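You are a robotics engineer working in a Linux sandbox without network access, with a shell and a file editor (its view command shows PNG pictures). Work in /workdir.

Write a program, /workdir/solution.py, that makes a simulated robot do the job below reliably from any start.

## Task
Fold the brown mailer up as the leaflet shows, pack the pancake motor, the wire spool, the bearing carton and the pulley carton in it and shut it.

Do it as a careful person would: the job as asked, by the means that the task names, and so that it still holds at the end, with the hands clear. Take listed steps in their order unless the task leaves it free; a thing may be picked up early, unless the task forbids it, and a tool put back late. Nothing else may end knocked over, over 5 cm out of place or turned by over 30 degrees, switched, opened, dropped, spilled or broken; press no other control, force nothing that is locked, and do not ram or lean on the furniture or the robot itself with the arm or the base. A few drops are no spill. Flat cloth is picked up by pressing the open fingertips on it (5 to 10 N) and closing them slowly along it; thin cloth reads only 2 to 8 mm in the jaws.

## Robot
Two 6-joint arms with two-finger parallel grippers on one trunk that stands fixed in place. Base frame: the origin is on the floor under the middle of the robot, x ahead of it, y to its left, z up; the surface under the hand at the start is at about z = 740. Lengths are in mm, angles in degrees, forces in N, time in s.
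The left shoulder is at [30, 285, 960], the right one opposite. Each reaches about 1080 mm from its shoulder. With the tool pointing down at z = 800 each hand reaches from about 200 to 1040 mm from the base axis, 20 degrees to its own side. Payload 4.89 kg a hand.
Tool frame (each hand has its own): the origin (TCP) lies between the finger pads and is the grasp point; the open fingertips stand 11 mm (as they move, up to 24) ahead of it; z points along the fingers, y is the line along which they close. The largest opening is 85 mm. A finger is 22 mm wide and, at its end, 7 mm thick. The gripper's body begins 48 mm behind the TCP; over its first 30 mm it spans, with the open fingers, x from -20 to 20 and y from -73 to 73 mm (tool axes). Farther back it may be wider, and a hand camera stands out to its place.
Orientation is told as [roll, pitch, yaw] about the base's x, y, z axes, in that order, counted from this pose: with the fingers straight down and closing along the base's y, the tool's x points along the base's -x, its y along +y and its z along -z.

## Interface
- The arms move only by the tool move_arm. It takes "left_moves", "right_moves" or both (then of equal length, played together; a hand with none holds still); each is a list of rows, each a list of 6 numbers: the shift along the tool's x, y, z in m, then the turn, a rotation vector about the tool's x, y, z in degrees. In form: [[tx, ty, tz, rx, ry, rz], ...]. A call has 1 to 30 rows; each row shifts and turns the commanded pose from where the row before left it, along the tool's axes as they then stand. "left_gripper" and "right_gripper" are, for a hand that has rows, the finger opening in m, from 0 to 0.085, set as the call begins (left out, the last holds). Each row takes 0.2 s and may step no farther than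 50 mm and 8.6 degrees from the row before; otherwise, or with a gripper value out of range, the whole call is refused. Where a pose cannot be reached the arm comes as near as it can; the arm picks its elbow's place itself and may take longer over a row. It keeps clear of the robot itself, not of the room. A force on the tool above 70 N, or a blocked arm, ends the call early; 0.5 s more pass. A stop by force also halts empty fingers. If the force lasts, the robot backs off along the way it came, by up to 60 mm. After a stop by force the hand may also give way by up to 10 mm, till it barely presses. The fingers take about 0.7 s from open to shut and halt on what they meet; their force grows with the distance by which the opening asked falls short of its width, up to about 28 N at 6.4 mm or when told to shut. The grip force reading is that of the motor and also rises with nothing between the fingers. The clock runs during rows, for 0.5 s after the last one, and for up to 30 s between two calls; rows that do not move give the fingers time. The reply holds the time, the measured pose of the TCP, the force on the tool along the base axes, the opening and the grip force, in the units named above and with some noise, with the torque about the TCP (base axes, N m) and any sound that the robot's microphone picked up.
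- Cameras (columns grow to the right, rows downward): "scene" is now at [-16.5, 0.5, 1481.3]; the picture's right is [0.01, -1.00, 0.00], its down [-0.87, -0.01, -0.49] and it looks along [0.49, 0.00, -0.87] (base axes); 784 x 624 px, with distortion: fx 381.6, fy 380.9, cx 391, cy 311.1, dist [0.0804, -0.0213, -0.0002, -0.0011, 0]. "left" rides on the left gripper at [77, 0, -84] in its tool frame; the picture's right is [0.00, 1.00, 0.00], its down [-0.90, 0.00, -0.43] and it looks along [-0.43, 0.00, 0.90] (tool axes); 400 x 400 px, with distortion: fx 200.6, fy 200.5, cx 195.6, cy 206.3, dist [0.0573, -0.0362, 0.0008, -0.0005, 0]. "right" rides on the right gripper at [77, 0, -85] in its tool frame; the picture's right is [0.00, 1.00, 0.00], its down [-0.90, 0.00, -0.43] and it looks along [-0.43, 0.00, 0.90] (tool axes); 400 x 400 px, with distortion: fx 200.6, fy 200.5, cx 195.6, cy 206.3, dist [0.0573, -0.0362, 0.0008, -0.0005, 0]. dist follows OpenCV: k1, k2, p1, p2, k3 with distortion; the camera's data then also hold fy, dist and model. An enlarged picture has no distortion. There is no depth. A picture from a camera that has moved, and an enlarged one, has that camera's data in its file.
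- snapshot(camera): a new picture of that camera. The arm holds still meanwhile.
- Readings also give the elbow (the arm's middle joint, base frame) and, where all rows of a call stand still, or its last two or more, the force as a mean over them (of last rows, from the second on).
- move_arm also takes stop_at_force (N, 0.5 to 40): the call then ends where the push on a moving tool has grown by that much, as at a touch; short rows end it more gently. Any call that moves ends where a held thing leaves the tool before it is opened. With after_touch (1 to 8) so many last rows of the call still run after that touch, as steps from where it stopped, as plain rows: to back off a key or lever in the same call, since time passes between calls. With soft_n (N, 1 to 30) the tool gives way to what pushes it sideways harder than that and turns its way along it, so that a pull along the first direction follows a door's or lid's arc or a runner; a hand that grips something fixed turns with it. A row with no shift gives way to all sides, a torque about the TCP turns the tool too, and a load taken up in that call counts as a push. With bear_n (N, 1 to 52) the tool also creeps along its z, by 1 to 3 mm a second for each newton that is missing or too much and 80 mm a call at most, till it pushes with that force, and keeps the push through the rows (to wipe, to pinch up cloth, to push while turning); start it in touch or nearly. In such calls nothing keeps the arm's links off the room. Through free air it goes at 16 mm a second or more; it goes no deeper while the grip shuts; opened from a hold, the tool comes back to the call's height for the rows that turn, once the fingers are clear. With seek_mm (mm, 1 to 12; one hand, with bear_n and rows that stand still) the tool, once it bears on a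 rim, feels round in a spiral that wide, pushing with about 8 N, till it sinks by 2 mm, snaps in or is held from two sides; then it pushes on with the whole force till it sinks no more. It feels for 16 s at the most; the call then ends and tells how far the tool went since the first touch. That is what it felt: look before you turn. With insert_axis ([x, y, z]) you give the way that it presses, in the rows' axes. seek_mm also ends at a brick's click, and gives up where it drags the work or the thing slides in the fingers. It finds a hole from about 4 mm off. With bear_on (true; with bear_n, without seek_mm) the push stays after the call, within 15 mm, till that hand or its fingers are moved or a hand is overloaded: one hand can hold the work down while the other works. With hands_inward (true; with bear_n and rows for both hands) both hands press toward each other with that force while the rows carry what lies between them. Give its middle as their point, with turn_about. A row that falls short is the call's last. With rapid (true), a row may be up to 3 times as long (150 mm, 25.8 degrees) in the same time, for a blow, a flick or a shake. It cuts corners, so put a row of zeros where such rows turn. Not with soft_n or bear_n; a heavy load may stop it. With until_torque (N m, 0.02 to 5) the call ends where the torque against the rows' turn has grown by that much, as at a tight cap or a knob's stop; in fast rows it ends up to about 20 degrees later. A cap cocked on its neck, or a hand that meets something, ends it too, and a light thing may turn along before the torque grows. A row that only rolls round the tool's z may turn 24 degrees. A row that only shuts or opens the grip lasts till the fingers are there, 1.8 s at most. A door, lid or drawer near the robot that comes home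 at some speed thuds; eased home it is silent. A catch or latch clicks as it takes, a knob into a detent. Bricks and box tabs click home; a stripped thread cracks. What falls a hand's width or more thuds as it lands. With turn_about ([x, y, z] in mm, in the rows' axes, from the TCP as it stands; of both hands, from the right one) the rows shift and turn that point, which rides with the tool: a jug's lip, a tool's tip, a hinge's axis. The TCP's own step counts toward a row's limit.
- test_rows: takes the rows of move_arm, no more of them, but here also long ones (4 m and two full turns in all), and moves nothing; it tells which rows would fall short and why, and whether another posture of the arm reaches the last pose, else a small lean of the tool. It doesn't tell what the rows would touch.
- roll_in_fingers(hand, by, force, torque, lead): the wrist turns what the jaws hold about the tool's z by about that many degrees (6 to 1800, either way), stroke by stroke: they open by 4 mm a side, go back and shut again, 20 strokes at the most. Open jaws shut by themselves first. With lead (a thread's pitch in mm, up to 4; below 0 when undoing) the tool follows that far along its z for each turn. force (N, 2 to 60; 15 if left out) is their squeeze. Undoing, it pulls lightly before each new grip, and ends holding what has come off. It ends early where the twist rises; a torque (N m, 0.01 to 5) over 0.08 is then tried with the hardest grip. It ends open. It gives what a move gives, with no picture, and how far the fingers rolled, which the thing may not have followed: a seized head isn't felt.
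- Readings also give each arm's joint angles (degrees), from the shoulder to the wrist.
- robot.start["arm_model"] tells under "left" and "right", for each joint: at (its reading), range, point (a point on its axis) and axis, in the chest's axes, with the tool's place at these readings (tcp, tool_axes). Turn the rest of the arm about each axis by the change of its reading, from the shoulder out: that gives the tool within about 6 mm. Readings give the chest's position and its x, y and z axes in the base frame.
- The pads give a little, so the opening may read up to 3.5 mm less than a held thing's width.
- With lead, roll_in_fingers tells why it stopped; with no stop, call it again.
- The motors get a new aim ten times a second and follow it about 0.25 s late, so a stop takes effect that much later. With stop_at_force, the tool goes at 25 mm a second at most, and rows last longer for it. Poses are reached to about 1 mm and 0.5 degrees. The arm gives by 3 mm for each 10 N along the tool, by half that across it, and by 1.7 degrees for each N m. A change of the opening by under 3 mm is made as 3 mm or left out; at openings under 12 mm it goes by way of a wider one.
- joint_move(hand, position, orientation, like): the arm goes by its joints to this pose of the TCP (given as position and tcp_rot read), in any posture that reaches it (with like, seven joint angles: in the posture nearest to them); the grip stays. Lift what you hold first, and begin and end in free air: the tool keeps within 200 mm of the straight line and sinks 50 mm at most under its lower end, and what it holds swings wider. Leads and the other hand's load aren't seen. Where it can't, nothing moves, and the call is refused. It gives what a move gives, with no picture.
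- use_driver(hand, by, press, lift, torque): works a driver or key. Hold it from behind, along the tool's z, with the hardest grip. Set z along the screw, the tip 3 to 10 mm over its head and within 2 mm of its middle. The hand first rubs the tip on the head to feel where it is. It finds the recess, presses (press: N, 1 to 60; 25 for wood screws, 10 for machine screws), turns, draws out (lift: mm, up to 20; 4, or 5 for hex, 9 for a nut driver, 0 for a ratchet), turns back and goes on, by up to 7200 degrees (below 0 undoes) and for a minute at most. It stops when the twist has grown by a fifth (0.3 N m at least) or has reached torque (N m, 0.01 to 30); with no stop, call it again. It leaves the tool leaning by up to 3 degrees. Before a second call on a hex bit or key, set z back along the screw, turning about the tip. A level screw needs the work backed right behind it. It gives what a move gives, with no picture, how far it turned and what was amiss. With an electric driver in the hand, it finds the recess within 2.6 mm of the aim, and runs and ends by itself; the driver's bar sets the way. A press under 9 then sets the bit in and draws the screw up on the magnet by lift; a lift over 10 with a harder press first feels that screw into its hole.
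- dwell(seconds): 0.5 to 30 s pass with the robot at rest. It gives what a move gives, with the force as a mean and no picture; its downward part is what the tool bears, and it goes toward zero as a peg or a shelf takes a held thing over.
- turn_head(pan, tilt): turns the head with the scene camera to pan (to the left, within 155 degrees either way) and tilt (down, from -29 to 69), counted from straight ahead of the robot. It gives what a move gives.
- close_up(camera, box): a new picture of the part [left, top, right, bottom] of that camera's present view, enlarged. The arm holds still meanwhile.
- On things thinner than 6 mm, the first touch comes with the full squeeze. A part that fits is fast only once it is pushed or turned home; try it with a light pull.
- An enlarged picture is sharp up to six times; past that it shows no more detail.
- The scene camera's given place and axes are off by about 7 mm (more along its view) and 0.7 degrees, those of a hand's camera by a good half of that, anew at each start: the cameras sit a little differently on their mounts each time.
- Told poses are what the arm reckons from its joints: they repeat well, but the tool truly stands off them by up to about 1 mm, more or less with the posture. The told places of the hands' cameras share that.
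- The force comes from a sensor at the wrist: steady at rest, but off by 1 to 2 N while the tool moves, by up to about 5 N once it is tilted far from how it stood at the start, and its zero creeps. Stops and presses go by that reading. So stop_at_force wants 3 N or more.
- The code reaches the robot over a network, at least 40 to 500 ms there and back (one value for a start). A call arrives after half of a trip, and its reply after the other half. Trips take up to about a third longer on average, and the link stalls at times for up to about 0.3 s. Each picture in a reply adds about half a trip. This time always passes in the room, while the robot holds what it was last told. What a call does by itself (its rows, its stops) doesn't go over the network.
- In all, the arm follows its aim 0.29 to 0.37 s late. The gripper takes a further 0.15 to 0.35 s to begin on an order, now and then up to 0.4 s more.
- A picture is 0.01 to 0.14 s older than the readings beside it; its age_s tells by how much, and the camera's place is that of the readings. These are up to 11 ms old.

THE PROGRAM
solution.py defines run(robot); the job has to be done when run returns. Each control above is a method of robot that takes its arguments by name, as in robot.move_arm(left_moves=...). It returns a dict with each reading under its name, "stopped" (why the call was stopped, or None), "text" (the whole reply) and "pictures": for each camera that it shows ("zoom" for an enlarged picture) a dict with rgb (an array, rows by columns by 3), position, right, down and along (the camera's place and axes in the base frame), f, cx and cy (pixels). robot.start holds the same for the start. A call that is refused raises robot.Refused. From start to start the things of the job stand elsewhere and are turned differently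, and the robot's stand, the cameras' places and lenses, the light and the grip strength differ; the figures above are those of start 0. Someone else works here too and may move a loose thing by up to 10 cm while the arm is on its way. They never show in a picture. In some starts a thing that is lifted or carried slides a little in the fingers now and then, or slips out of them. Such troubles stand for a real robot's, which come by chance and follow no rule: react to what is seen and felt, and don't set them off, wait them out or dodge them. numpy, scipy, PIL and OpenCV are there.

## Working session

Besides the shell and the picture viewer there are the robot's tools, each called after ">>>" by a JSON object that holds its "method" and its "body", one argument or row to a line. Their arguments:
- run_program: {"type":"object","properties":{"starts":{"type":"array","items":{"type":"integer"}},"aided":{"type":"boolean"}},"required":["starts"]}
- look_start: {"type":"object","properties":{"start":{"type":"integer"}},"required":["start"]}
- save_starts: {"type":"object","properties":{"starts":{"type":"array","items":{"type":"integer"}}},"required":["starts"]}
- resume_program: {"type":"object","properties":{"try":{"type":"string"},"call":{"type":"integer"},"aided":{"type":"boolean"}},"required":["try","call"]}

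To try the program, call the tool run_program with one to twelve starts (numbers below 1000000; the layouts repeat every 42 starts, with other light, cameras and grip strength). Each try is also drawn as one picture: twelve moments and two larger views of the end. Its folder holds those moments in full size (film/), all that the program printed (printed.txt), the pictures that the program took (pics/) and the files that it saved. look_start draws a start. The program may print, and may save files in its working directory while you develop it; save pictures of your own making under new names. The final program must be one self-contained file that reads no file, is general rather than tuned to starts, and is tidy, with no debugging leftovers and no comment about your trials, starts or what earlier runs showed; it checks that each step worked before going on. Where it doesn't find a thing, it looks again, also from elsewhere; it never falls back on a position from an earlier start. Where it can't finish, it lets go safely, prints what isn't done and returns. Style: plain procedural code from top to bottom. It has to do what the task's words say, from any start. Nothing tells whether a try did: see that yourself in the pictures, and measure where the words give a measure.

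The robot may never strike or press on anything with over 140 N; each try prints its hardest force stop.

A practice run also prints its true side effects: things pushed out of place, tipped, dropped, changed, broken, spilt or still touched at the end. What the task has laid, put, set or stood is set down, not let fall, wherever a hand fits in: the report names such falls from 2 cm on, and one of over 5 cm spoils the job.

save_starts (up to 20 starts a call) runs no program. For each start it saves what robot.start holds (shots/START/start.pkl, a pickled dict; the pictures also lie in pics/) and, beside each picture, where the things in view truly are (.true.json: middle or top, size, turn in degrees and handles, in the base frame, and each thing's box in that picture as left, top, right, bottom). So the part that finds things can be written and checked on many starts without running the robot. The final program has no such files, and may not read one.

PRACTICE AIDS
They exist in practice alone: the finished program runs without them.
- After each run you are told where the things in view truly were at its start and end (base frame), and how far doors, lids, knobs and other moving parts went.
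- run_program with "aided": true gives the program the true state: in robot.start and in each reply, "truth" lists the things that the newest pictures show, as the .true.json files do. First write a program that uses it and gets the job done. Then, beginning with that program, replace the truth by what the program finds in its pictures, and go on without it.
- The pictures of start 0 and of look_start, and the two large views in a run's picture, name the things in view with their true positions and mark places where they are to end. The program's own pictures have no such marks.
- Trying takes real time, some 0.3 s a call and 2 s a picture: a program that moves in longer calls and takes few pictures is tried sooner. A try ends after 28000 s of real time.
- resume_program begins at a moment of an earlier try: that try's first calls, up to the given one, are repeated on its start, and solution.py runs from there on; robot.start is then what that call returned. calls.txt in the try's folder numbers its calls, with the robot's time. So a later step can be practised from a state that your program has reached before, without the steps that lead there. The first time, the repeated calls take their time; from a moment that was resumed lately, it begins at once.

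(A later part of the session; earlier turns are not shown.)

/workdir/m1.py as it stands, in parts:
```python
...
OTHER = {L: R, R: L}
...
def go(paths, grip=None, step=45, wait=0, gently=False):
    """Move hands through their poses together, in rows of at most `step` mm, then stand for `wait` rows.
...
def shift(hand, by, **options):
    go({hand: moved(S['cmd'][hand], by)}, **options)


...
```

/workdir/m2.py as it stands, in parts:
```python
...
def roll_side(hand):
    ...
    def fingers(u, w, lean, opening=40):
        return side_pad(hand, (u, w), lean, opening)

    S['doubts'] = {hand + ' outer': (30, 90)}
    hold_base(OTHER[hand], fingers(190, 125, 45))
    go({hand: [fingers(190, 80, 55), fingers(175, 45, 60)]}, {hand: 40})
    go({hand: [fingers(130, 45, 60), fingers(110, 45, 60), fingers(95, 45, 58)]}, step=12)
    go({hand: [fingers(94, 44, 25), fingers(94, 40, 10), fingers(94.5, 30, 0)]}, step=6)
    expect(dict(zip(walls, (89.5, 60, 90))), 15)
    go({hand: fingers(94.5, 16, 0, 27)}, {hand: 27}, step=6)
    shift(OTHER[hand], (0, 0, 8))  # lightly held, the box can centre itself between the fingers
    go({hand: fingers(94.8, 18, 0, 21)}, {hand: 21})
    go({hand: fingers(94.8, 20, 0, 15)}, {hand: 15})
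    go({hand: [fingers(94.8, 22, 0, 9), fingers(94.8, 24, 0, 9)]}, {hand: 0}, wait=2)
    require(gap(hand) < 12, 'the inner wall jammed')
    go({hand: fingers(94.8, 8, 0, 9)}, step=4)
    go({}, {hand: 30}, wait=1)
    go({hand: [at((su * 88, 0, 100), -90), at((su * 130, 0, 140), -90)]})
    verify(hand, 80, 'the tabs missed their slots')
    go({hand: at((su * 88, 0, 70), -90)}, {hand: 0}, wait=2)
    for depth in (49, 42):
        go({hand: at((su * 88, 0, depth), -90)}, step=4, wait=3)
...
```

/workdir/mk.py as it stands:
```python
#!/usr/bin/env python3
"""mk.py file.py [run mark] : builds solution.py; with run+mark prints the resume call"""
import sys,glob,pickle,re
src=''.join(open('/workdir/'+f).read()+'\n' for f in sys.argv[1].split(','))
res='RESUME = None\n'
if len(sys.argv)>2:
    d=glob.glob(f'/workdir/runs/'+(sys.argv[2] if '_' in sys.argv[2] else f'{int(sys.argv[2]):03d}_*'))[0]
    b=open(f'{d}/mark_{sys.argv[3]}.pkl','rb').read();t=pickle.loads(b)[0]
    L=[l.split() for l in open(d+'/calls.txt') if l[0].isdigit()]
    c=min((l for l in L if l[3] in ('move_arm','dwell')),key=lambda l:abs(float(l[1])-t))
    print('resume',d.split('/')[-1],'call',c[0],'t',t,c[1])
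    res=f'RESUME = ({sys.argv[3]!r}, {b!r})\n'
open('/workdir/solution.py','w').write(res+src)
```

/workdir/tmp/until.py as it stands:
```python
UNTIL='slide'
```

View /workdir/tmp/s.png

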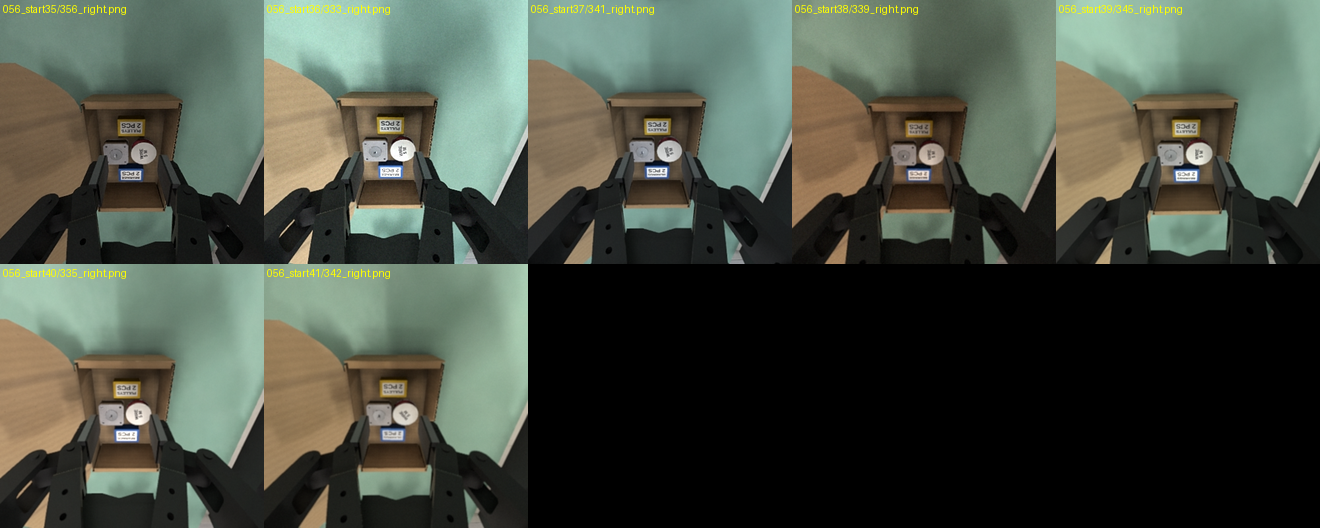

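>>> {"method": "run_program", "body": {
  "starts": [79,65,47,52,59,61]
}}

```text
start 79: the program ran to its end; ended at 702 s after 351 calls; force stops 0; side effects: none; picture: runs/060_start79/film.png
truly, at the start (base frame, mm): brown mailer middle [338.0, 128.0, 741.0], turned -125.0 degrees; pancake motor middle [394.0, -135.0, 764.0], turned -90.0 degrees; brown mailer inside top [341.0, 126.0, 743.0], turned -125.0 degrees; wire spool middle [395.0, -211.0, 758.0], turned -90.0 degrees; bearing carton middle [310.0, -135.0, 758.0], turned -90.0 degrees; pulley carton middle [311.0, -211.0, 759.0], turned -90.0 degrees; mailer leaflet middle [764.0, 144.0, 873.0], turned -96.0 degrees; brown mailer left lid wing middle [537.0, 115.0, 741.0], turned to 0.0 degrees (shut 90.0, open 0.0); brown mailer left back ear middle [473.0, 174.0, 741.0], turned to 0.0 degrees (shut 90.0, open 0.0); brown mailer lid middle [477.0, 31.0, 741.0], turned to -0.0 degrees (shut 90.0, open 0.0); brown mailer tuck flap middle [542.0, -16.0, 741.0], turned to -0.0 degrees (shut 90.0, open 0.0); brown mailer back wall middle [408.0, 79.0, 741.0], turned to -0.0 degrees (shut 90.0, open 0.0); brown mailer left outer wall middle [409.0, 228.0, 741.0], turned to -0.0 degrees (shut 90.0, open 0.0); brown mailer left wall top middle [427.0, 255.0, 741.0], turned to 0.0 degrees (shut 90.0, open 0.0); brown mailer left inner wall middle [446.0, 281.0, 741.0], turned to 0.0 degrees (shut 90.0, open 0.0); brown mailer right lid wing middle [418.0, -54.0, 741.0], turned to 0.0 degrees (shut 90.0, open 0.0)
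truly, at the end (base frame, mm): brown mailer middle [417.0, 173.0, 741.0], turned -91.0 degrees; spares board middle [353.0, -173.0, 744.0], turned -90.0 degrees; brown mailer left wall top middle [419.0, 263.0, 799.0], turned to 92.5 degrees (shut 90.0, open 0.0); brown mailer right wall top middle [415.0, 82.0, 799.0], turned to 92.4 degrees (shut 90.0, open 0.0); brown mailer left outer wall middle [419.0, 266.0, 771.0], turned to 89.5 degrees (shut 90.0, open 0.0); brown mailer left lid wing middle [419.0, 254.0, 776.0], turned to 91.5 degrees (shut 90.0, open 0.0); brown mailer left inner wall middle [419.0, 259.0, 771.0], turned to 86.8 degrees (shut 90.0, open 0.0); brown mailer right outer wall middle [415.0, 79.0, 771.0], turned to 89.5 degrees (shut 90.0, open 0.0); brown mailer right inner wall middle [415.0, 86.0, 771.0], turned to 86.9 degrees (shut 90.0, open 0.0); brown mailer right lid wing middle [416.0, 92.0, 776.0], turned to 94.8 degrees (shut 90.0, open 0.0); blue shop towel middle [520.0, 677.0, 754.0], its own corners [[543.0, 669.0, 741.0], [576.0, 736.0, 743.0], [553.0, 695.0, 761.0], [436.0, 594.0, 741.0]], 29% lying open; brown mailer lid middle [418.0, 173.0, 797.0], turned to 91.2 degrees (shut 90.0, open 0.0); brown mailer back wall middle [473.0, 171.0, 771.0], turned to 91.1 degrees (shut 90.0, open 0.0); brown mailer tuck flap middle [363.0, 174.0, 769.0], turned to 88.3 degrees (shut 90.0, open 0.0); brown mailer front wall middle [360.0, 174.0, 770.0], turned to 89.3 degrees (shut 90.0, open 0.0); mailer leaflet middle [764.0, 144.0, 873.0], turned -96.0 degrees
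truly, parts that move: brown mailer left lid wing turns from 90 (shut) to 0 (open) degrees: 0 at the start, 0 to 155.3 on the way, 91.5 at the end; brown mailer left back ear turns from 90 (shut) to 0 (open) degrees: 0 at the start, -78.9 to 151.9 on the way, 89.5 at the end; brown mailer lid turns from 90 (shut) to 0 (open) degrees: -0 at the start, -75.3 to 91.3 on the way, 91.2 at the end; brown mailer tuck flap turns from 90 (shut) to 0 (open) degrees: -0 at the start, -9.3 to 115.6 on the way, 88.3 at the end; brown mailer back wall turns from 90 (shut) to 0 (open) degrees: -0 at the start, -0.1 to 162.1 on the way, 91.1 at the end; brown mailer left outer wall turns from 90 (shut) to 0 (open) degrees: -0 at the start, -0 to 90.5 on the way, 89.5 at the end; brown mailer left wall top turns from 90 (shut) to 0 (open) degrees: 0 at the start, 0 to 99.4 on the way, 92.5 at the end; brown mailer left inner wall turns from 90 (shut) to 0 (open) degrees: 0 at the start, 0 to 109 on the way, 86.8 at the end
The mailer is folded, packed and shut.

start 65: the program ran to its end; ended at 821 s after 374 calls; force stops 1, the hardest at 70 N; side effects: none; picture: runs/060_start65/film.png
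truly, at the start (base frame, mm): brown mailer middle [343.0, 76.0, 741.0], turned -120.0 degrees; pancake motor middle [418.0, -179.0, 764.0], turned -102.0 degrees; brown mailer inside top [347.0, 74.0, 743.0], turned -120.0 degrees; wire spool middle [402.0, -253.0, 758.0], turned -102.0 degrees; bearing carton middle [336.0, -162.0, 758.0], turned -102.0 degrees; pulley carton middle [320.0, -236.0, 759.0], turned -102.0 degrees; mailer leaflet middle [775.0, 180.0, 873.0], turned -84.0 degrees; brown mailer left lid wing middle [542.0, 80.0, 741.0], turned to 0.0 degrees (shut 90.0, open 0.0); brown mailer left back ear middle [473.0, 134.0, 741.0], turned to 0.0 degrees (shut 90.0, open 0.0); brown mailer lid middle [490.0, -9.0, 741.0], turned to -0.0 degrees (shut 90.0, open 0.0); brown mailer tuck flap middle [559.0, -49.0, 741.0], turned to -0.0 degrees (shut 90.0, open 0.0); brown mailer back wall middle [417.0, 33.0, 741.0], turned to -0.0 degrees (shut 90.0, open 0.0); brown mailer left wall top middle [421.0, 210.0, 741.0], turned to 0.0 degrees (shut 90.0, open 0.0); brown mailer left inner wall middle [437.0, 238.0, 741.0], turned to 0.0 degrees (shut 90.0, open 0.0); brown mailer left outer wall middle [404.0, 182.0, 741.0], turned to -0.0 degrees (shut 90.0, open 0.0); brown mailer right lid wing middle [439.0, -98.0, 741.0], turned to 0.0 degrees (shut 90.0, open 0.0)
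truly, at the end (base frame, mm): brown mailer middle [416.0, 170.0, 741.0], turned -91.0 degrees; spares board middle [369.0, -207.0, 744.0], turned -102.0 degrees; brown mailer left wall top middle [418.0, 260.0, 799.0], turned to 92.9 degrees (shut 90.0, open 0.0); brown mailer right wall top middle [414.0, 80.0, 799.0], turned to 92.7 degrees (shut 90.0, open 0.0); brown mailer left outer wall middle [418.0, 264.0, 771.0], turned to 89.5 degrees (shut 90.0, open 0.0); brown mailer left lid wing middle [418.0, 252.0, 776.0], turned to 90.4 degrees (shut 90.0, open 0.0); brown mailer left inner wall middle [418.0, 256.0, 771.0], turned to 86.4 degrees (shut 90.0, open 0.0); brown mailer right outer wall middle [414.0, 77.0, 771.0], turned to 89.5 degrees (shut 90.0, open 0.0); brown mailer right inner wall middle [414.0, 84.0, 771.0], turned to 86.6 degrees (shut 90.0, open 0.0); brown mailer right lid wing middle [414.0, 89.0, 776.0], turned to 93.0 degrees (shut 90.0, open 0.0); blue shop towel middle [519.0, 677.0, 754.0], its own corners [[542.0, 669.0, 741.0], [575.0, 736.0, 743.0], [553.0, 696.0, 761.0], [436.0, 594.0, 741.0]], 29% lying open; brown mailer lid middle [416.0, 170.0, 797.0], turned to 91.4 degrees (shut 90.0, open 0.0); brown mailer back wall middle [472.0, 169.0, 771.0], turned to 91.0 degrees (shut 90.0, open 0.0); brown mailer tuck flap middle [362.0, 171.0, 769.0], turned to 88.2 degrees (shut 90.0, open 0.0); brown mailer front wall middle [359.0, 171.0, 770.0], turned to 89.3 degrees (shut 90.0, open 0.0); mailer leaflet middle [775.0, 180.0, 873.0], turned -84.0 degrees
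truly, parts that move: brown mailer left lid wing turns from 90 (shut) to 0 (open) degrees: 0 at the start, 0 to 153.3 on the way, 90.4 at the end; brown mailer left back ear turns from 90 (shut) to 0 (open) degrees: 0 at the start, -78.8 to 150.9 on the way, 89.5 at the end; brown mailer lid turns from 90 (shut) to 0 (open) degrees: -0 at the start, -74.3 to 91.4 on the way, 91.4 at the end; brown mailer tuck flap turns from 90 (shut) to 0 (open) degrees: -0 at the start, -8.8 to 115.3 on the way, 88.2 at the end; brown mailer back wall turns from 90 (shut) to 0 (open) degrees: -0 at the start, -0.1 to 162.1 on the way, 91 at the end; brown mailer left wall top turns from 90 (shut) to 0 (open) degrees: 0 at the start, 0 to 99.2 on the way, 92.9 at the end; brown mailer left inner wall turns from 90 (shut) to 0 (open) degrees: 0 at the start, 0 to 110.5 on the way, 86.4 at the end; brown mailer left outer wall turns from 90 (shut) to 0 (open) degrees: -0 at the start, -0 to 90.5 on the way, 89.5 at the end
Trying to roll the left side wall in: a hand met something.
The mailer is folded, packed and shut.

start 47: the program ran to its end; ended at 676 s after 373 calls; force stops 0; side effects: none; picture: runs/060_start47/film.png
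truly, at the start (base frame, mm): brown mailer middle [308.0, 211.0, 741.0], turned -94.0 degrees; pancake motor middle [451.0, -177.0, 764.0], turned -109.0 degrees; brown mailer inside top [312.0, 211.0, 743.0], turned -94.0 degrees; wire spool middle [426.0, -248.0, 758.0], turned -109.0 degrees; bearing carton middle [372.0, -149.0, 758.0], turned -109.0 degrees; pulley carton middle [346.0, -221.0, 759.0], turned -109.0 degrees; mailer leaflet middle [742.0, 199.0, 873.0], turned -79.0 degrees; brown mailer tuck flap middle [557.0, 194.0, 741.0], turned to -0.0 degrees (shut 90.0, open 0.0); brown mailer right lid wing middle [470.0, 96.0, 741.0], turned to 0.0 degrees (shut 90.0, open 0.0); brown mailer lid middle [477.0, 199.0, 741.0], turned to -0.0 degrees (shut 90.0, open 0.0); brown mailer right back ear middle [384.0, 91.0, 741.0], turned to 0.0 degrees (shut 90.0, open 0.0); brown mailer back wall middle [393.0, 205.0, 741.0], turned to -0.0 degrees (shut 90.0, open 0.0); brown mailer left lid wing middle [485.0, 302.0, 741.0], turned to 0.0 degrees (shut 90.0, open 0.0); brown mailer left back ear middle [400.0, 320.0, 741.0], turned to 0.0 degrees (shut 90.0, open 0.0); brown mailer right outer wall middle [299.0, 89.0, 741.0], turned to -0.0 degrees (shut 90.0, open 0.0); brown mailer right wall top middle [297.0, 57.0, 741.0], turned to 0.0 degrees (shut 90.0, open 0.0)
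truly, at the end (base frame, mm): brown mailer middle [417.0, 170.0, 741.0], turned -91.0 degrees; spares board middle [399.0, -199.0, 744.0], turned -109.0 degrees; brown mailer left wall top middle [419.0, 260.0, 799.0], turned to 92.4 degrees (shut 90.0, open 0.0); brown mailer right wall top middle [416.0, 80.0, 799.0], turned to 92.3 degrees (shut 90.0, open 0.0); brown mailer left outer wall middle [419.0, 264.0, 771.0], turned to 89.5 degrees (shut 90.0, open 0.0); brown mailer left lid wing middle [419.0, 252.0, 776.0], turned to 90.0 degrees (shut 90.0, open 0.0); brown mailer left inner wall middle [419.0, 256.0, 771.0], turned to 86.8 degrees (shut 90.0, open 0.0); brown mailer right outer wall middle [416.0, 77.0, 771.0], turned to 89.5 degrees (shut 90.0, open 0.0); brown mailer right inner wall middle [416.0, 84.0, 771.0], turned to 87.0 degrees (shut 90.0, open 0.0); brown mailer right lid wing middle [416.0, 89.0, 776.0], turned to 93.0 degrees (shut 90.0, open 0.0); blue shop towel middle [519.0, 677.0, 754.0], its own corners [[542.0, 669.0, 741.0], [575.0, 736.0, 743.0], [553.0, 696.0, 761.0], [436.0, 594.0, 741.0]], 29% lying open; brown mailer lid middle [418.0, 170.0, 797.0], turned to 91.2 degrees (shut 90.0, open 0.0); brown mailer back wall middle [473.0, 169.0, 771.0], turned to 91.2 degrees (shut 90.0, open 0.0); brown mailer tuck flap middle [364.0, 171.0, 769.0], turned to 88.3 degrees (shut 90.0, open 0.0); brown mailer front wall middle [361.0, 171.0, 770.0], turned to 89.2 degrees (shut 90.0, open 0.0); mailer leaflet middle [742.0, 199.0, 873.0], turned -79.0 degrees
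truly, parts that move: brown mailer tuck flap turns from 90 (shut) to 0 (open) degrees: -0 at the start, -10 to 115.4 on the way, 88.3 at the end; brown mailer right lid wing turns from 90 (shut) to 0 (open) degrees: 0 at the start, 0 to 158.3 on the way, 93 at the end; brown mailer lid turns from 90 (shut) to 0 (open) degrees: -0 at the start, -74.8 to 91.2 on the way, 91.2 at the end; brown mailer right back ear turns from 90 (shut) to 0 (open) degrees: 0 at the start, -78.8 to 155.7 on the way, 89.5 at the end; brown mailer back wall turns from 90 (shut) to 0 (open) degrees: -0 at the start, -0 to 162.1 on the way, 91.2 at the end; brown mailer left lid wing turns from 90 (shut) to 0 (open) degrees: 0 at the start, 0 to 153.1 on the way, 90 at the end; brown mailer left back ear turns from 90 (shut) to 0 (open) degrees: 0 at the start, -78.8 to 152.4 on the way, 89.5 at the end; brown mailer right outer wall turns from 90 (shut) to 0 (open) degrees: -0 at the start, -0 to 90.5 on the way, 89.5 at the end
Trying to pack the pulley carton: it slipped from the fingers.
The mailer is folded, packed and shut.

start 52: the program ran to its end; ended at 677 s after 353 calls; force stops 0; side effects: none; picture: runs/060_start52/film.png
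truly, at the start (base frame, mm): brown mailer middle [320.0, 206.0, 741.0], turned -77.0 degrees; pancake motor middle [426.0, -141.0, 764.0], turned -91.0 degrees; brown mailer inside top [323.0, 207.0, 743.0], turned -77.0 degrees; wire spool middle [425.0, -217.0, 758.0], turned -91.0 degrees; bearing carton middle [342.0, -140.0, 758.0], turned -91.0 degrees; pulley carton middle [341.0, -216.0, 759.0], turned -91.0 degrees; mailer leaflet middle [743.0, 200.0, 873.0], turned -82.0 degrees; brown mailer tuck flap middle [563.0, 263.0, 741.0], turned to -0.0 degrees (shut 90.0, open 0.0); brown mailer lid middle [485.0, 245.0, 741.0], turned to -0.0 degrees (shut 90.0, open 0.0); brown mailer left lid wing middle [462.0, 345.0, 741.0], turned to 0.0 degrees (shut 90.0, open 0.0); brown mailer right lid wing middle [509.0, 144.0, 741.0], turned to 0.0 degrees (shut 90.0, open 0.0); brown mailer back wall middle [403.0, 226.0, 741.0], turned to -0.0 degrees (shut 90.0, open 0.0); brown mailer left back ear middle [375.0, 337.0, 741.0], turned to 0.0 degrees (shut 90.0, open 0.0); brown mailer right back ear middle [428.0, 113.0, 741.0], turned to 0.0 degrees (shut 90.0, open 0.0)
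truly, at the end (base frame, mm): brown mailer middle [414.0, 172.0, 741.0], turned -90.0 degrees; spares board middle [383.0, -179.0, 744.0], turned -91.0 degrees; brown mailer left wall top middle [415.0, 262.0, 799.0], turned to 92.3 degrees (shut 90.0, open 0.0); brown mailer right wall top middle [414.0, 82.0, 799.0], turned to 91.1 degrees (shut 90.0, open 0.0); brown mailer left outer wall middle [415.0, 266.0, 771.0], turned to 89.5 degrees (shut 90.0, open 0.0); brown mailer left lid wing middle [415.0, 254.0, 776.0], turned to 89.9 degrees (shut 90.0, open 0.0); brown mailer left inner wall middle [415.0, 259.0, 771.0], turned to 87.0 degrees (shut 90.0, open 0.0); brown mailer right outer wall middle [414.0, 79.0, 771.0], turned to 89.5 degrees (shut 90.0, open 0.0); brown mailer right inner wall middle [414.0, 86.0, 771.0], turned to 88.2 degrees (shut 90.0, open 0.0); brown mailer right lid wing middle [414.0, 91.0, 776.0], turned to 92.0 degrees (shut 90.0, open 0.0); blue shop towel middle [519.0, 677.0, 754.0], its own corners [[542.0, 669.0, 741.0], [575.0, 736.0, 743.0], [553.0, 696.0, 761.0], [436.0, 594.0, 741.0]], 29% lying open; brown mailer lid middle [415.0, 172.0, 797.0], turned to 91.4 degrees (shut 90.0, open 0.0); brown mailer back wall middle [470.0, 172.0, 771.0], turned to 91.0 degrees (shut 90.0, open 0.0); brown mailer tuck flap middle [361.0, 172.0, 769.0], turned to 88.2 degrees (shut 90.0, open 0.0); brown mailer front wall middle [357.0, 172.0, 770.0], turned to 89.2 degrees (shut 90.0, open 0.0); mailer leaflet middle [743.0, 200.0, 873.0], turned -82.0 degrees
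truly, parts that move: brown mailer tuck flap turns from 90 (shut) to 0 (open) degrees: -0 at the start, -9.7 to 114.4 on the way, 88.2 at the end; brown mailer lid turns from 90 (shut) to 0 (open) degrees: -0 at the start, -74.9 to 91.4 on the way, 91.4 at the end; brown mailer left lid wing turns from 90 (shut) to 0 (open) degrees: 0 at the start, 0 to 152.9 on the way, 89.9 at the end; brown mailer right lid wing turns from 90 (shut) to 0 (open) degrees: 0 at the start, 0 to 156.3 on the way, 92 at the end; brown mailer back wall turns from 90 (shut) to 0 (open) degrees: -0 at the start, -0 to 162.1 on the way, 91 at the end; brown mailer left back ear turns from 90 (shut) to 0 (open) degrees: 0 at the start, -78.9 to 153.9 on the way, 89.5 at the end; brown mailer right back ear turns from 90 (shut) to 0 (open) degrees: 0 at the start, -78.9 to 155.5 on the way, 89.5 at the end; brown mailer right outer wall turns from 90 (shut) to 0 (open) degrees: -0 at the start, -0 to 90.5 on the way, 89.5 at the end
The mailer is folded, packed and shut.

start 59: the program ran to its end; ended at 697 s after 353 calls; force stops 0; side effects: none; picture: runs/060_start59/film.png
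truly, at the start (base frame, mm): brown mailer middle [382.0, 129.0, 741.0], turned -121.0 degrees; pancake motor middle [401.0, -146.0, 764.0], turned -56.0 degrees; brown mailer inside top [385.0, 127.0, 743.0], turned -121.0 degrees; wire spool middle [443.0, -209.0, 758.0], turned -56.0 degrees; bearing carton middle [331.0, -193.0, 758.0], turned -56.0 degrees; pulley carton middle [374.0, -256.0, 759.0], turned -56.0 degrees; mailer leaflet middle [768.0, 152.0, 873.0], turned -95.0 degrees; brown mailer left lid wing middle [581.0, 128.0, 741.0], turned to 0.0 degrees (shut 90.0, open 0.0); spares board middle [387.0, -201.0, 744.0], turned -56.0 degrees; brown mailer lid middle [527.0, 41.0, 741.0], turned to -0.0 degrees (shut 90.0, open 0.0); brown mailer left back ear middle [514.0, 183.0, 741.0], turned to 0.0 degrees (shut 90.0, open 0.0); brown mailer tuck flap middle [595.0, -1.0, 741.0], turned to -0.0 degrees (shut 90.0, open 0.0); brown mailer back wall middle [455.0, 85.0, 741.0], turned to -0.0 degrees (shut 90.0, open 0.0); brown mailer left outer wall middle [446.0, 234.0, 741.0], turned to -0.0 degrees (shut 90.0, open 0.0); brown mailer left wall top middle [463.0, 261.0, 741.0], turned to 0.0 degrees (shut 90.0, open 0.0); brown mailer right lid wing middle [473.0, -48.0, 741.0], turned to 0.0 degrees (shut 90.0, open 0.0)
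truly, at the end (base frame, mm): brown mailer middle [415.0, 172.0, 741.0], turned -91.0 degrees; spares board middle [387.0, -201.0, 744.0], turned -56.0 degrees; brown mailer left wall top middle [416.0, 263.0, 799.0], turned to 92.9 degrees (shut 90.0, open 0.0); brown mailer right wall top middle [414.0, 82.0, 799.0], turned to 92.5 degrees (shut 90.0, open 0.0); brown mailer left outer wall middle [416.0, 266.0, 771.0], turned to 89.5 degrees (shut 90.0, open 0.0); brown mailer left lid wing middle [417.0, 254.0, 776.0], turned to 91.0 degrees (shut 90.0, open 0.0); brown mailer left inner wall middle [416.0, 259.0, 771.0], turned to 86.4 degrees (shut 90.0, open 0.0); brown mailer right outer wall middle [414.0, 79.0, 771.0], turned to 89.5 degrees (shut 90.0, open 0.0); brown mailer right inner wall middle [414.0, 86.0, 771.0], turned to 86.8 degrees (shut 90.0, open 0.0); brown mailer right lid wing middle [415.0, 91.0, 776.0], turned to 91.9 degrees (shut 90.0, open 0.0); blue shop towel middle [520.0, 677.0, 754.0], its own corners [[543.0, 669.0, 741.0], [576.0, 736.0, 743.0], [553.0, 695.0, 761.0], [436.0, 594.0, 741.0]], 29% lying open; brown mailer lid middle [416.0, 172.0, 797.0], turned to 91.3 degrees (shut 90.0, open 0.0); brown mailer back wall middle [471.0, 172.0, 771.0], turned to 91.1 degrees (shut 90.0, open 0.0); brown mailer tuck flap middle [362.0, 173.0, 769.0], turned to 88.3 degrees (shut 90.0, open 0.0); brown mailer front wall middle [359.0, 173.0, 770.0], turned to 89.3 degrees (shut 90.0, open 0.0)
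truly, parts that move: brown mailer left lid wing turns from 90 (shut) to 0 (open) degrees: 0 at the start, 0 to 154.6 on the way, 91 at the end; brown mailer lid turns from 90 (shut) to 0 (open) degrees: -0 at the start, -74.5 to 91.3 on the way, 91.3 at the end; brown mailer left back ear turns from 90 (shut) to 0 (open) degrees: 0 at the start, -78.8 to 151.8 on the way, 89.5 at the end; brown mailer tuck flap turns from 90 (shut) to 0 (open) degrees: -0 at the start, -11 to 115.2 on the way, 88.3 at the end; brown mailer back wall turns from 90 (shut) to 0 (open) degrees: -0 at the start, -0.1 to 162.1 on the way, 91.1 at the end; brown mailer left outer wall turns from 90 (shut) to 0 (open) degrees: -0 at the start, -0.1 to 90.5 on the way, 89.5 at the end; brown mailer left wall top turns from 90 (shut) to 0 (open) degrees: 0 at the start, 0 to 99.4 on the way, 92.9 at the end; brown mailer right lid wing turns from 90 (shut) to 0 (open) degrees: 0 at the start, 0 to 156 on the way, 91.9 at the end
The mailer is folded, packed and shut.

start 61: the program ran to its end; ended at 662 s after 348 calls; force stops 0; side effects: none; picture: runs/060_start61/film.png
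truly, at the start (base frame, mm): brown mailer middle [360.0, 179.0, 741.0], turned -113.0 degrees; pancake motor middle [395.0, -147.0, 764.0], turned -78.0 degrees; brown mailer inside top [363.0, 178.0, 743.0], turned -113.0 degrees; wire spool middle [411.0, -221.0, 758.0], turned -78.0 degrees; bearing carton middle [313.0, -164.0, 758.0], turned -78.0 degrees; pulley carton middle [328.0, -239.0, 759.0], turned -78.0 degrees; brown mailer lid middle [515.0, 113.0, 741.0], turned to -0.0 degrees (shut 90.0, open 0.0); mailer leaflet middle [753.0, 180.0, 873.0], turned -99.0 degrees; brown mailer tuck flap middle [589.0, 81.0, 741.0], turned to -0.0 degrees (shut 90.0, open 0.0); brown mailer left lid wing middle [557.0, 207.0, 741.0], turned to 0.0 degrees (shut 90.0, open 0.0); brown mailer back wall middle [438.0, 146.0, 741.0], turned to -0.0 degrees (shut 90.0, open 0.0); brown mailer right lid wing middle [476.0, 17.0, 741.0], turned to 0.0 degrees (shut 90.0, open 0.0); brown mailer left back ear middle [482.0, 252.0, 741.0], turned to 0.0 degrees (shut 90.0, open 0.0); brown mailer right back ear middle [392.0, 41.0, 741.0], turned to 0.0 degrees (shut 90.0, open 0.0); brown mailer left outer wall middle [408.0, 292.0, 741.0], turned to -0.0 degrees (shut 90.0, open 0.0); brown mailer left wall top middle [421.0, 322.0, 741.0], turned to 0.0 degrees (shut 90.0, open 0.0)
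truly, at the end (base frame, mm): brown mailer middle [417.0, 174.0, 741.0], turned -91.0 degrees; spares board middle [362.0, -193.0, 744.0], turned -78.0 degrees; brown mailer left wall top middle [418.0, 264.0, 799.0], turned to 92.4 degrees (shut 90.0, open 0.0); brown mailer right wall top middle [415.0, 83.0, 799.0], turned to 91.4 degrees (shut 90.0, open 0.0); brown mailer left outer wall middle [418.0, 267.0, 771.0], turned to 89.5 degrees (shut 90.0, open 0.0); brown mailer left lid wing middle [419.0, 255.0, 776.0], turned to 92.0 degrees (shut 90.0, open 0.0); brown mailer left inner wall middle [418.0, 260.0, 771.0], turned to 86.9 degrees (shut 90.0, open 0.0); brown mailer right outer wall middle [415.0, 80.0, 771.0], turned to 89.5 degrees (shut 90.0, open 0.0); brown mailer right inner wall middle [415.0, 87.0, 771.0], turned to 87.9 degrees (shut 90.0, open 0.0); brown mailer right lid wing middle [415.0, 93.0, 776.0], turned to 92.4 degrees (shut 90.0, open 0.0); blue shop towel middle [519.0, 677.0, 754.0], its own corners [[542.0, 669.0, 741.0], [575.0, 736.0, 743.0], [553.0, 696.0, 761.0], [436.0, 594.0, 741.0]], 29% lying open; brown mailer lid middle [417.0, 174.0, 797.0], turned to 91.3 degrees (shut 90.0, open 0.0); brown mailer back wall middle [472.0, 172.0, 771.0], turned to 91.1 degrees (shut 90.0, open 0.0); brown mailer tuck flap middle [363.0, 175.0, 769.0], turned to 88.2 degrees (shut 90.0, open 0.0); brown mailer front wall middle [360.0, 175.0, 770.0], turned to 89.3 degrees (shut 90.0, open 0.0); mailer leaflet middle [753.0, 180.0, 873.0], turned -99.0 degrees
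truly, parts that move: brown mailer lid turns from 90 (shut) to 0 (open) degrees: -0 at the start, -74.1 to 91.4 on the way, 91.3 at the end; brown mailer tuck flap turns from 90 (shut) to 0 (open) degrees: -0 at the start, -10.4 to 114.4 on the way, 88.2 at the end; brown mailer left lid wing turns from 90 (shut) to 0 (open) degrees: 0 at the start, 0 to 156.2 on the way, 92 at the end; brown mailer back wall turns from 90 (shut) to 0 (open) degrees: -0 at the start, -0.1 to 162.1 on the way, 91.1 at the end; brown mailer right lid wing turns from 90 (shut) to 0 (open) degrees: 0 at the start, 0 to 156.8 on the way, 92.4 at the end; brown mailer left back ear turns from 90 (shut) to 0 (open) degrees: 0 at the start, -78.8 to 153 on the way, 89.5 at the end; brown mailer right back ear turns from 90 (shut) to 0 (open) degrees: 0 at the start, -78.8 to 152.5 on the way, 89.5 at the end; brown mailer left outer wall turns from 90 (shut) to 0 (open) degrees: -0 at the start, -0 to 90.5 on the way, 89.5 at the end
The mailer is folded, packed and shut.
```

```bash
cd /workdir && grep -n -v -E "^[0-9]+ [0-9.]+ s (move_arm|snapshot|dwell)$" runs/060_start65/calls.txt | head; sed -n 160,215p runs/060_start65/calls.txt | awk '{printf "%s:%s:%s ", $1,$2,substr($4,1,1)}'; echo; echo; sed -n 160,205p runs/060_start79/calls.txt | awk '{printf "%s:%s:%s ", $1,$2,substr($4,1,1)}'; echo; ls runs/060_start65/pics | grep png | sed -n 22,40p | tr '\n' ' '; ls runs/060_start65/film
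```

```text
160:357.7:m 161:360.4:m 162:363.4:m 163:365.9:m 164:367.6:m 165:368.9:m 166:370.2:m 167:372.1:m 168:374.1:m 169:376.6:m 170:379.2:m 171:381.5:m 172:383.6:m 173:384.0:s 174:386.2:m 175:389.1:m 176:390.9:m 177:392.6:m 178:396.2:m 179:397.4:m 180:397.9:s 181:400.9:m 182:402.7:m 183:404.0:m 184:405.3:m 185:408.1:m 186:409.8:m 187:411.4:m 188:413.1:m 189:414.4:m 190:419.0:m 191:421.1:m 192:423.5:m 193:425.6:m 194:428.7:m 195:432.0:m 196:435.9:d 197:439.2:m 198:439.6:s 199:441.6:m 200:444.3:m 201:447.3:m 202:449.0:m 203:450.3:m 204:451.6:m 205:453.4:m 206:455.4:m 207:457.2:m 208:458.7:m 209:462.1:m 210:465.4:m 211:465.9:s 212:467.5:m 213:470.8:m 214:474.4:m 215:476.4:m 

160:327.2:m 161:330.1:m 162:331.6:m 163:332.7:m 164:334.5:m 165:337.2:m 166:338.9:m 167:340.6:m 168:342.7:m 169:344.7:m 170:344.9:s 171:346.9:m 172:349.6:m 173:351.3:m 174:352.8:m 175:356.1:m 176:357.2:m 177:357.4:s 178:359.3:m 179:361.0:m 180:362.1:m 181:363.2:m 182:365.9:m 183:367.4:m 184:368.9:m 185:370.4:m 186:371.5:m 187:375.8:m 188:377.7:m 189:380.0:m 190:382.0:m 191:384.9:m 192:388.0:m 193:391.8:d 194:394.9:m 195:395.1:s 196:396.9:m 197:399.4:m 198:402.3:m 199:404.4:m 200:406.3:m 201:407.4:m 202:408.5:m 203:410.3:m 204:412.1:m 205:413.7:m 
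141_right.png 144_right.png 161_left.png 165_left.png 181_right.png 195_right.png 211_right.png 219_right.png 238_left.png 253_right.png 258_right.png 275_left.png 285_right.png 292_right.png 296_right.png 298_right.png 300_right.png 306_left.png 311_right.png 00_0s.png
01_36s.png
02_65s.png
03_99s.png
04_139s.png
05_205s.png
06_256s.png
07_358s.png
08_491s.png
09_641s.png
10_711s.png
11_821s.png
```

```bash
cd /workdir && for r in 044_start16 044_start18; do grep " rollL " runs/$r/moves.txt | cut -c1-150 | sed 's/move //' | head -12; echo; done
```

```text
360.9 rollL |l[-163.8    1.3   61.1] F[1.8 0.8 1.4] o39.5 |r[45.1  2.5  4.9] F[ 6.9 -5.1 35.8] o0.0 RI=87 RO=90 RT=92 RFE=90 RBE=90 LI=10 LT=33 f
363.2 rollL |l[-83.7   1.3  60.8] F[0.  0.7 2.7] o39.9 |r[45.1  2.6  4.9] F[ 5.4 -4.4 35.1] o0.0 LT=40 RI=87 LI=12 RO=90 LO=90 RT=92 RFE=90 RBE=9
365.9 rollL |l[-73.8   1.2  30.2] F[-1.  -0.7  5.5] o40.2 |r[45.   2.6  4.9] F[ 5.3 -4.1 35.2] o0.0 LT=99 LI=32 LO=90 RI=87 LFE=91 LBE=90 RO=90 R
367.8 rollL |l[-80.4   0.9  15.5] F[-0.3 -0.3  4.1] o27.3 |r[44.9  2.7  4.9] F[ 5.4 -4.2 35.2] o0.0 LI=57 LO=90 LT=99 LFE=90 LBE=90 RI=87 RO=90 R
368.7 rollL |l[-80.5   0.9  15.1] F[ 0.1 -0.8  3.7] o27.3 |r[44.9  2.7  5.1] F[ 1.   0.6 18.1] o0.0 LI=58 LO=90 LT=99 LFE=90 LBE=90 RI=87 RO=90 R
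370.2 rollL |l[-82.6   0.7  16.4] F[ 2.6 -2.5  1.4] o23.4 |r[44.9  2.7  5.1] F[ 1.   0.8 18. ] o0.0 LI=65 LO=89 LT=96 LFE=89 LBE=89 RI=87 RO=90 R
371.9 rollL |l[-87.1   1.3  18.3] F[-0.8 -0.4  0.5] o16.8 |r[44.4  2.4  5. ] F[ 0.5  0.3 17.7] o0.0 LI=94 LO=89 LT=76 LFE=90 LBE=90 RI=87 RO=90 R
374.0 rollL |l[-90.2   1.2  21.2] F[ 0.  0. -4.] o9.1 |r[44.4  2.4  5.3] F[ 0.9 -0.3 18.6] o0.0 LI=110 LO=90 LT=70 LFE=90 LBE=90 RI=87 RO=90 RT=9
375.5 rollL |l[-90.4   1.5  16.5] F[-3.1 -7.  28.3] o9.1 |r[44.3  2.4  5. ] F[ 0.1  1.4 16.5] o0.0 LI=99 LO=90 LT=81 LFE=90 LBE=90 RI=87 RO=90 RT
377.8 rollL |l[-90.4   1.5  17.3] F[ 0.3 -0.9  0.6] o30.4 |r[44.4  2.4  5. ] F[ 0.8 -0.  17.8] o0.0 LI=98 LO=90 LT=81 LFE=90 LBE=90 RI=87 RO=90 R
379.5 rollL |l[-129.6    1.   139. ] F[-0.  -0.3  0.5] o30.4 |r[44.4  2.4  5. ] F[ 1.1  0.1 17.6] o0.0 RI=87 RO=90 RT=92 RFE=90 RBE=90 front=89 b
381.4 rollL |l[-87.3   1.   68.9] F[-0.2 -0.1  1.5] o0.0 |r[44.3  1.9  5. ] F[ 0.7 -0.  18. ] o0.0 LT=81 RI=87 RO=90 RT=92 RFE=90 RBE=90 LI=98 LO

434.1 rollL |l[-164.9   -1.7   63.5] F[1.  1.1 0.5] o40.5 |r[44.2  1.6  5. ] F[ 5.1 -3.8 34.4] o0.0 RI=87 RO=90 RT=93 RFE=90 RBE=90 LI=10 LT=29 f
436.7 rollL |l[-84.8  -1.2  63.3] F[0.2 0.7 0.6] o40.5 |r[44.   1.6  5. ] F[ 3.8 -3.  34. ] o0.0 LT=34 LI=10 RI=87 LO=89 RO=90 RT=93 RFE=90 RBE=9
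439.8 rollL |l[-73.8  -0.7  32.4] F[1.2 0.7 3.2] o40.8 |r[44.   1.7  5. ] F[ 3.8 -3.2 34.5] o0.0 LT=99 LI=32 LO=90 RI=87 LFE=92 LBE=90 RO=90 RT=9
441.4 rollL |l[-80.5  -1.3  18.7] F[3.4 0.2 4.1] o27.5 |r[43.9  1.7  5. ] F[ 3.1 -2.9 33.4] o0.0 LI=59 LO=90 LT=99 LFE=91 LBE=90 RI=87 RO=90 RT=9
442.7 rollL |l[-80.6  -1.2  18.5] F[ 3.6 -0.3  4.2] o27.5 |r[43.9  1.7  5.2] F[ 0.1  1.6 16.7] o0.0 LI=59 LO=90 LT=99 LFE=91 LBE=90 RI=87 RO=90 R
444.7 rollL |l[-82.3  -1.1  19.6] F[7.7 0.3 0.7] o22.7 |r[43.   1.4  5.4] F[-2.2  1.2 16.5] o0.0 LI=64 LO=89 LT=97 LFE=89 LBE=89 RI=87 RO=90 RT=9
446.9 rollL |l[-86.4  -1.2  21.3] F[ 4.8 -1.6 -0.1] o18.4 |r[42.4  1.1  5.2] F[-3.6  0.7 15.9] o0.0 LI=85 LT=82 LO=89 LFE=89 RI=87 LBE=89 RO=90 R
449.5 rollL |l[-90.6  -1.2  24. ] F[-0.1  1.5 -4. ] o9.2 |r[42.3  1.1  5.4] F[-3.2  0.5 16.9] o0.0 LT=71 LI=109 LO=90 LFE=90 RI=87 LBE=90 RO=90 R
451.4 rollL |l[-90.7  -1.2  21.9] F[-0.2 -7.7 34.2] o9.7 |r[42.4  1.1  5.2] F[-4.7  2.1 15.1] o0.0 LT=81 LI=99 LO=90 LFE=90 RI=87 LBE=90 RO=90 RT
454.5 rollL |l[-90.7  -1.4  22.7] F[0.5 0.6 0. ] o30.5 |r[42.5  1.1  5.2] F[-3.2  0.3 16.2] o0.0 LT=82 LI=97 LO=90 LFE=90 RI=87 LBE=90 RO=90 RT=9
456.6 rollL |l[-130.4   -1.7  142.2] F[ 1.  -0.   0.3] o30.5 |r[42.7  1.1  5.2] F[-3.1  0.6 15.9] o0.0 RI=87 RO=90 RT=93 RFE=90 RBE=90 front=89 b
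459.2 rollL |l[-89.   -1.1  71.4] F[0.6 0.1 1.3] o0.0 |r[45.5  0.8  5.2] F[-2.8  0.2 16.1] o0.0 LT=82 RI=87 RO=90 RT=93 RFE=90 RBE=90 LI=97 LO=90
```

```bash
cd /workdir && ls -d runs/049* runs/040*; for f in runs/049*/moves.txt; do head -12 $f | cut -c1-330; done; echo; grep -n -B4 -A1 "stopped" runs/040_start9/moves.txt | grep -E "rollL" | cut -c1-130,200-420; cat runs/049*/printed.txt | head -20 | cut -c1-600
```

```text
runs/040_start0
runs/040_start17
runs/040_start5
runs/040_start9
runs/049_start26
402.6 rollL move |l[-83.4  -0.4  17.2] F[ 3.8 -0.6  3.9] o28.1 |r[43.   0.2  5.1] F[ 5.2 -2.8 36.3] o0.0 LI=59 LO=90 LT=99 LFE=90 LBE=90 RI=86 RO=90 RFE=90 RT=93 RBE=90  
403.7 rollL move |l[-83.5  -0.4  17. ] F[ 3.8 -1.1  4.3] o28.1 |r[43.   0.2  5.3] F[ 1.7  1.4 19.4] o0.0 LI=59 LO=90 LT=99 LFE=90 LBE=90 RI=86 RO=90 RFE=90 RT=93 RBE=90  
404.9 rollL move |l[-85.5  -0.2  17.3] F[-1.1 -0.8  0. ] o23.6 |r[43.2  0.2  5.9] F[ 1.1 -0.2  1.3] o0.0 LI=65 LO=89 LT=96 LFE=89 RI=86 LBE=89 RO=90 RT=93 RFE=90 RBE=90  ['stopped in row 1 (right hand): the force on the tool passed its limit at 70 N (the readings are from after the stop); the commanded pose is now the me']

169-371.2 rollL move |l[-84.1  -0.7  63. ] F[-0.5  1.6  3.7] o40.5 |r[46.3  1.4  4.3] F[ 4.8 -3.9 34.1] o0.0 LT=39 LI=8 RI=89 RO=9
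170-374.0 rollL move |l[-73.7   0.4  32.2] F[ 0.6 -0.1  3. ] o40.8 |r[46.2  1.5  4.3] F[ 4.7 -3.7 33.8] o0.0 LT=99 LI=32 LO=90 RI=
171-375.3 rollL move |l[-80.4  -0.1  17.6] F[2.1 1.5 1.1] o27.3 |r[46.2  1.5  4.3] F[ 4.5 -3.4 34.3] o0.0 LI=59 LO=90 LT=99 LBE=90
172-376.9 rollL move |l[-81.1  -0.4  17.8] F[8.2 0.5 0.1] o23.7 |r[45.9  1.4  4.2] F[ 3.8 -3.3 34.5] o0.0 LI=63 LO=89 LT=97 LBE=89
173:378.0 rollL move |l[-83.8  -0.4  19.8] F[-3.6  0.2  3.7] o19.2 |r[45.1  1.8  4.9] F[0.5 0.4 3.2] o0.0 LI=83 LO=89 LT=83 LBE=89nd): the force on the tool passed its limit at 70 N (the readings are from after the stop); the commanded pose is now the me']
a hand met something time_s: 404.9
left_position: [469.8, 291.6, 781.3]
left_tcp_rot: [-0.3, 0.0, 0.1]
left_contact_force: [-0.8, 1.1, 0.0]
left_torque: [-0.08, -0.11, 0.01]
left_opening: 23.6
left_grasp_force: 6.7
left_joint angles: [-1.0, 16.4, 0.0, 135.0, 151.4, 89.7, -0.9]
left_elbow: [180.0, 415.0, 1368.0]
right_position: [470.0, 157.0, 769.2]
right_tcp_rot: [-0.4, -13.9, 89.6]
right_contact_force: [-0.2, -1.1, 1.3]
right_torque: [0
```

```bash
cd /workdir && grep -E " sideL " runs/044_start16/moves.txt | cut -c1-125 | sed 's/move //' | head -9; grep -E " rollR " runs/044_start16/moves.txt | cut -c1-150 | sed 's/move //' | sed -n 3,10p
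```

```text
321.5 sideL |l[-44.   -4.  118.3] F[1.2 0.7 1.1] o0.0 |r[129.8   0.1 139.5] F[-0.1  0.1 -0.4] o0.0 RT=93 lid=-39 LFE=91 
325.5 sideL |l[-214.4    0.3  108.9] F[0.  0.  0.6] o0.0 |r[ 55.6   0.4 130.5] F[ 0.6 -0.6  0. ] o0.0 RT=93 lid=-39 RI=8
326.4 sideL |l[-214.4    0.3  108.9] F[ 0.2 -0.1  0.5] o0.0 |r[ 44.6   0.4 125.9] F[-0.   0.1  0.2] o0.0 RT=93 lid=-39 R
328.0 sideL |l[-214.1    2.2  109. ] F[-0.2 -0.3  1.1] o0.0 |r[45.3  0.1 11.9] F[ 0.3 -0.7  0.3] o0.0 RI=87 RO=90 RT=93 
329.5 sideL |l[-213.9    1.9  109.2] F[-0.2 -0.4  0.9] o0.0 |r[44.2  0.3  4.8] F[ 5.  -5.2 21. ] o0.0 RI=87 RO=90 RT=93 
330.6 sideL |l[-213.8    1.8  109.4] F[-0.  -0.4  0.9] o0.0 |r[44.1  0.3  4.7] F[ 6.7 -7.7 32. ] o0.0 RI=87 RO=90 RT=93 
331.4 sideL |l[-213.8    2.   109.6] F[-0.  -0.3  1. ] o0.0 |r[44.1  0.4  4.6] F[10.3 -9.  36.9] o0.0 RI=87 RO=90 RT=93 
333.8 sideL |l[-196.1    0.9   92.7] F[0.1 0.2 0.9] o49.7 |r[43.8  0.5  4.6] F[ 9.8 -8.8 37. ] o0.0 RI=87 RO=90 RT=93 RF
335.1 sideL |l[-196.1    0.8    7.3] F[ 0.3 -0.1  1.3] o49.7 |r[43.8  0.6  4.7] F[ 9.5 -8.3 36.9] o0.0 RI=87 RO=90 RT=93
298.4 rollR |l[-43.9  -1.7   4.5] F[-1.1 -2.7 35.1] o0.0 |r[73.8  0.6 34.3] F[ 2.3 -0.1  4. ] o40.2 RT=97 RI=30 RO=90 RFE=91 RBE=90 LFE=91 LBE=90
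300.5 rollR |l[-44.1  -1.7   4.9] F[0.4 0.2 4.6] o0.0 |r[80.1  1.  20.4] F[ 0.3 -0.2  1.1] o28.0 RI=55 RT=98 RO=90 RFE=91 RBE=90 LFE=91 LBE=90 fr
301.8 rollR |l[-44.1  -1.6   4.2] F[-1.5 -7.4 42.2] o0.0 |r[80.2  0.9 20.6] F[ 0.1  0.6 -0.3] o28.0 RI=55 RT=98 RO=90 RFE=90 RBE=90 LFE=91 LBE=90
302.6 rollR |l[-44.1  -1.6   4.2] F[-1.2 -7.1 42.5] o0.0 |r[81.   0.2 16.5] F[-0.9 -0.5  2.3] o27.3 RI=58 RO=90 RT=98 RFE=90 RBE=90 LFE=91 LBE=90
303.5 rollR |l[-44.   -1.6   4.4] F[-1.8 -2.9 20.6] o0.0 |r[80.6  0.4 16.1] F[-1.4  0.7  0.1] o27.3 RI=58 RO=90 RT=98 RFE=90 RBE=90 LFE=91 LBE=90
305.1 rollR |l[-43.9  -1.6   4.4] F[-1.6 -2.9 20.7] o0.0 |r[82.8  0.1 16.7] F[-3.9 -0.1  0.3] o23.4 RI=67 RO=89 RT=94 RFE=89 RBE=89 LFE=91 LBE=90
306.7 rollR |l[-42.9  -1.3   4.7] F[ 0.7 -2.1 20. ] o0.0 |r[87.2  0.4 19.6] F[ 0.5 -0.5 -0.6] o16.8 RI=92 RO=89 RT=78 RFE=89 RBE=89 LFE=91 LBE=90
308.8 rollR |l[-43.   -1.3   5.1] F[ 0.9 -2.5 21.1] o0.0 |r[90.2  0.5 22.3] F[-1.1  0.7 -5.4] o9.4 RI=111 RO=90 RT=69 RFE=90 RBE=90 LFE=91 LBE=90
```

```bash
cd /workdir && python3 - <<'E'
s=open('m2.py').read()
old="""    shift(OTHER[hand], (0, 0, 8))  # lightly held, the box can centre itself between the fingers
    go({hand: fingers(94.8, 18, 0, 21)}, {hand: 21})
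    go({hand: fingers(94.8, 20, 0, 15)}, {hand: 15})
"""
new="""    shift(OTHER[hand], (0, 0, 19))  # let free, the box can centre itself between the fingers
    go({hand: fingers(94.8, 18, 0, 21)}, {hand: 21})
    go({hand: fingers(94.8, 20, 0, 15)}, {hand: 15})
    shift(OTHER[hand], (0, 0, -11), step=4)
"""
assert old in s
open('m2.py','w').write(s.replace(old,new))
E
echo "UNTIL='rollL'" > tmp/until.py && ./mk.py m1.py,m2.py,dev.py,tmp/until.py && echo ok
```

```text
ok
```

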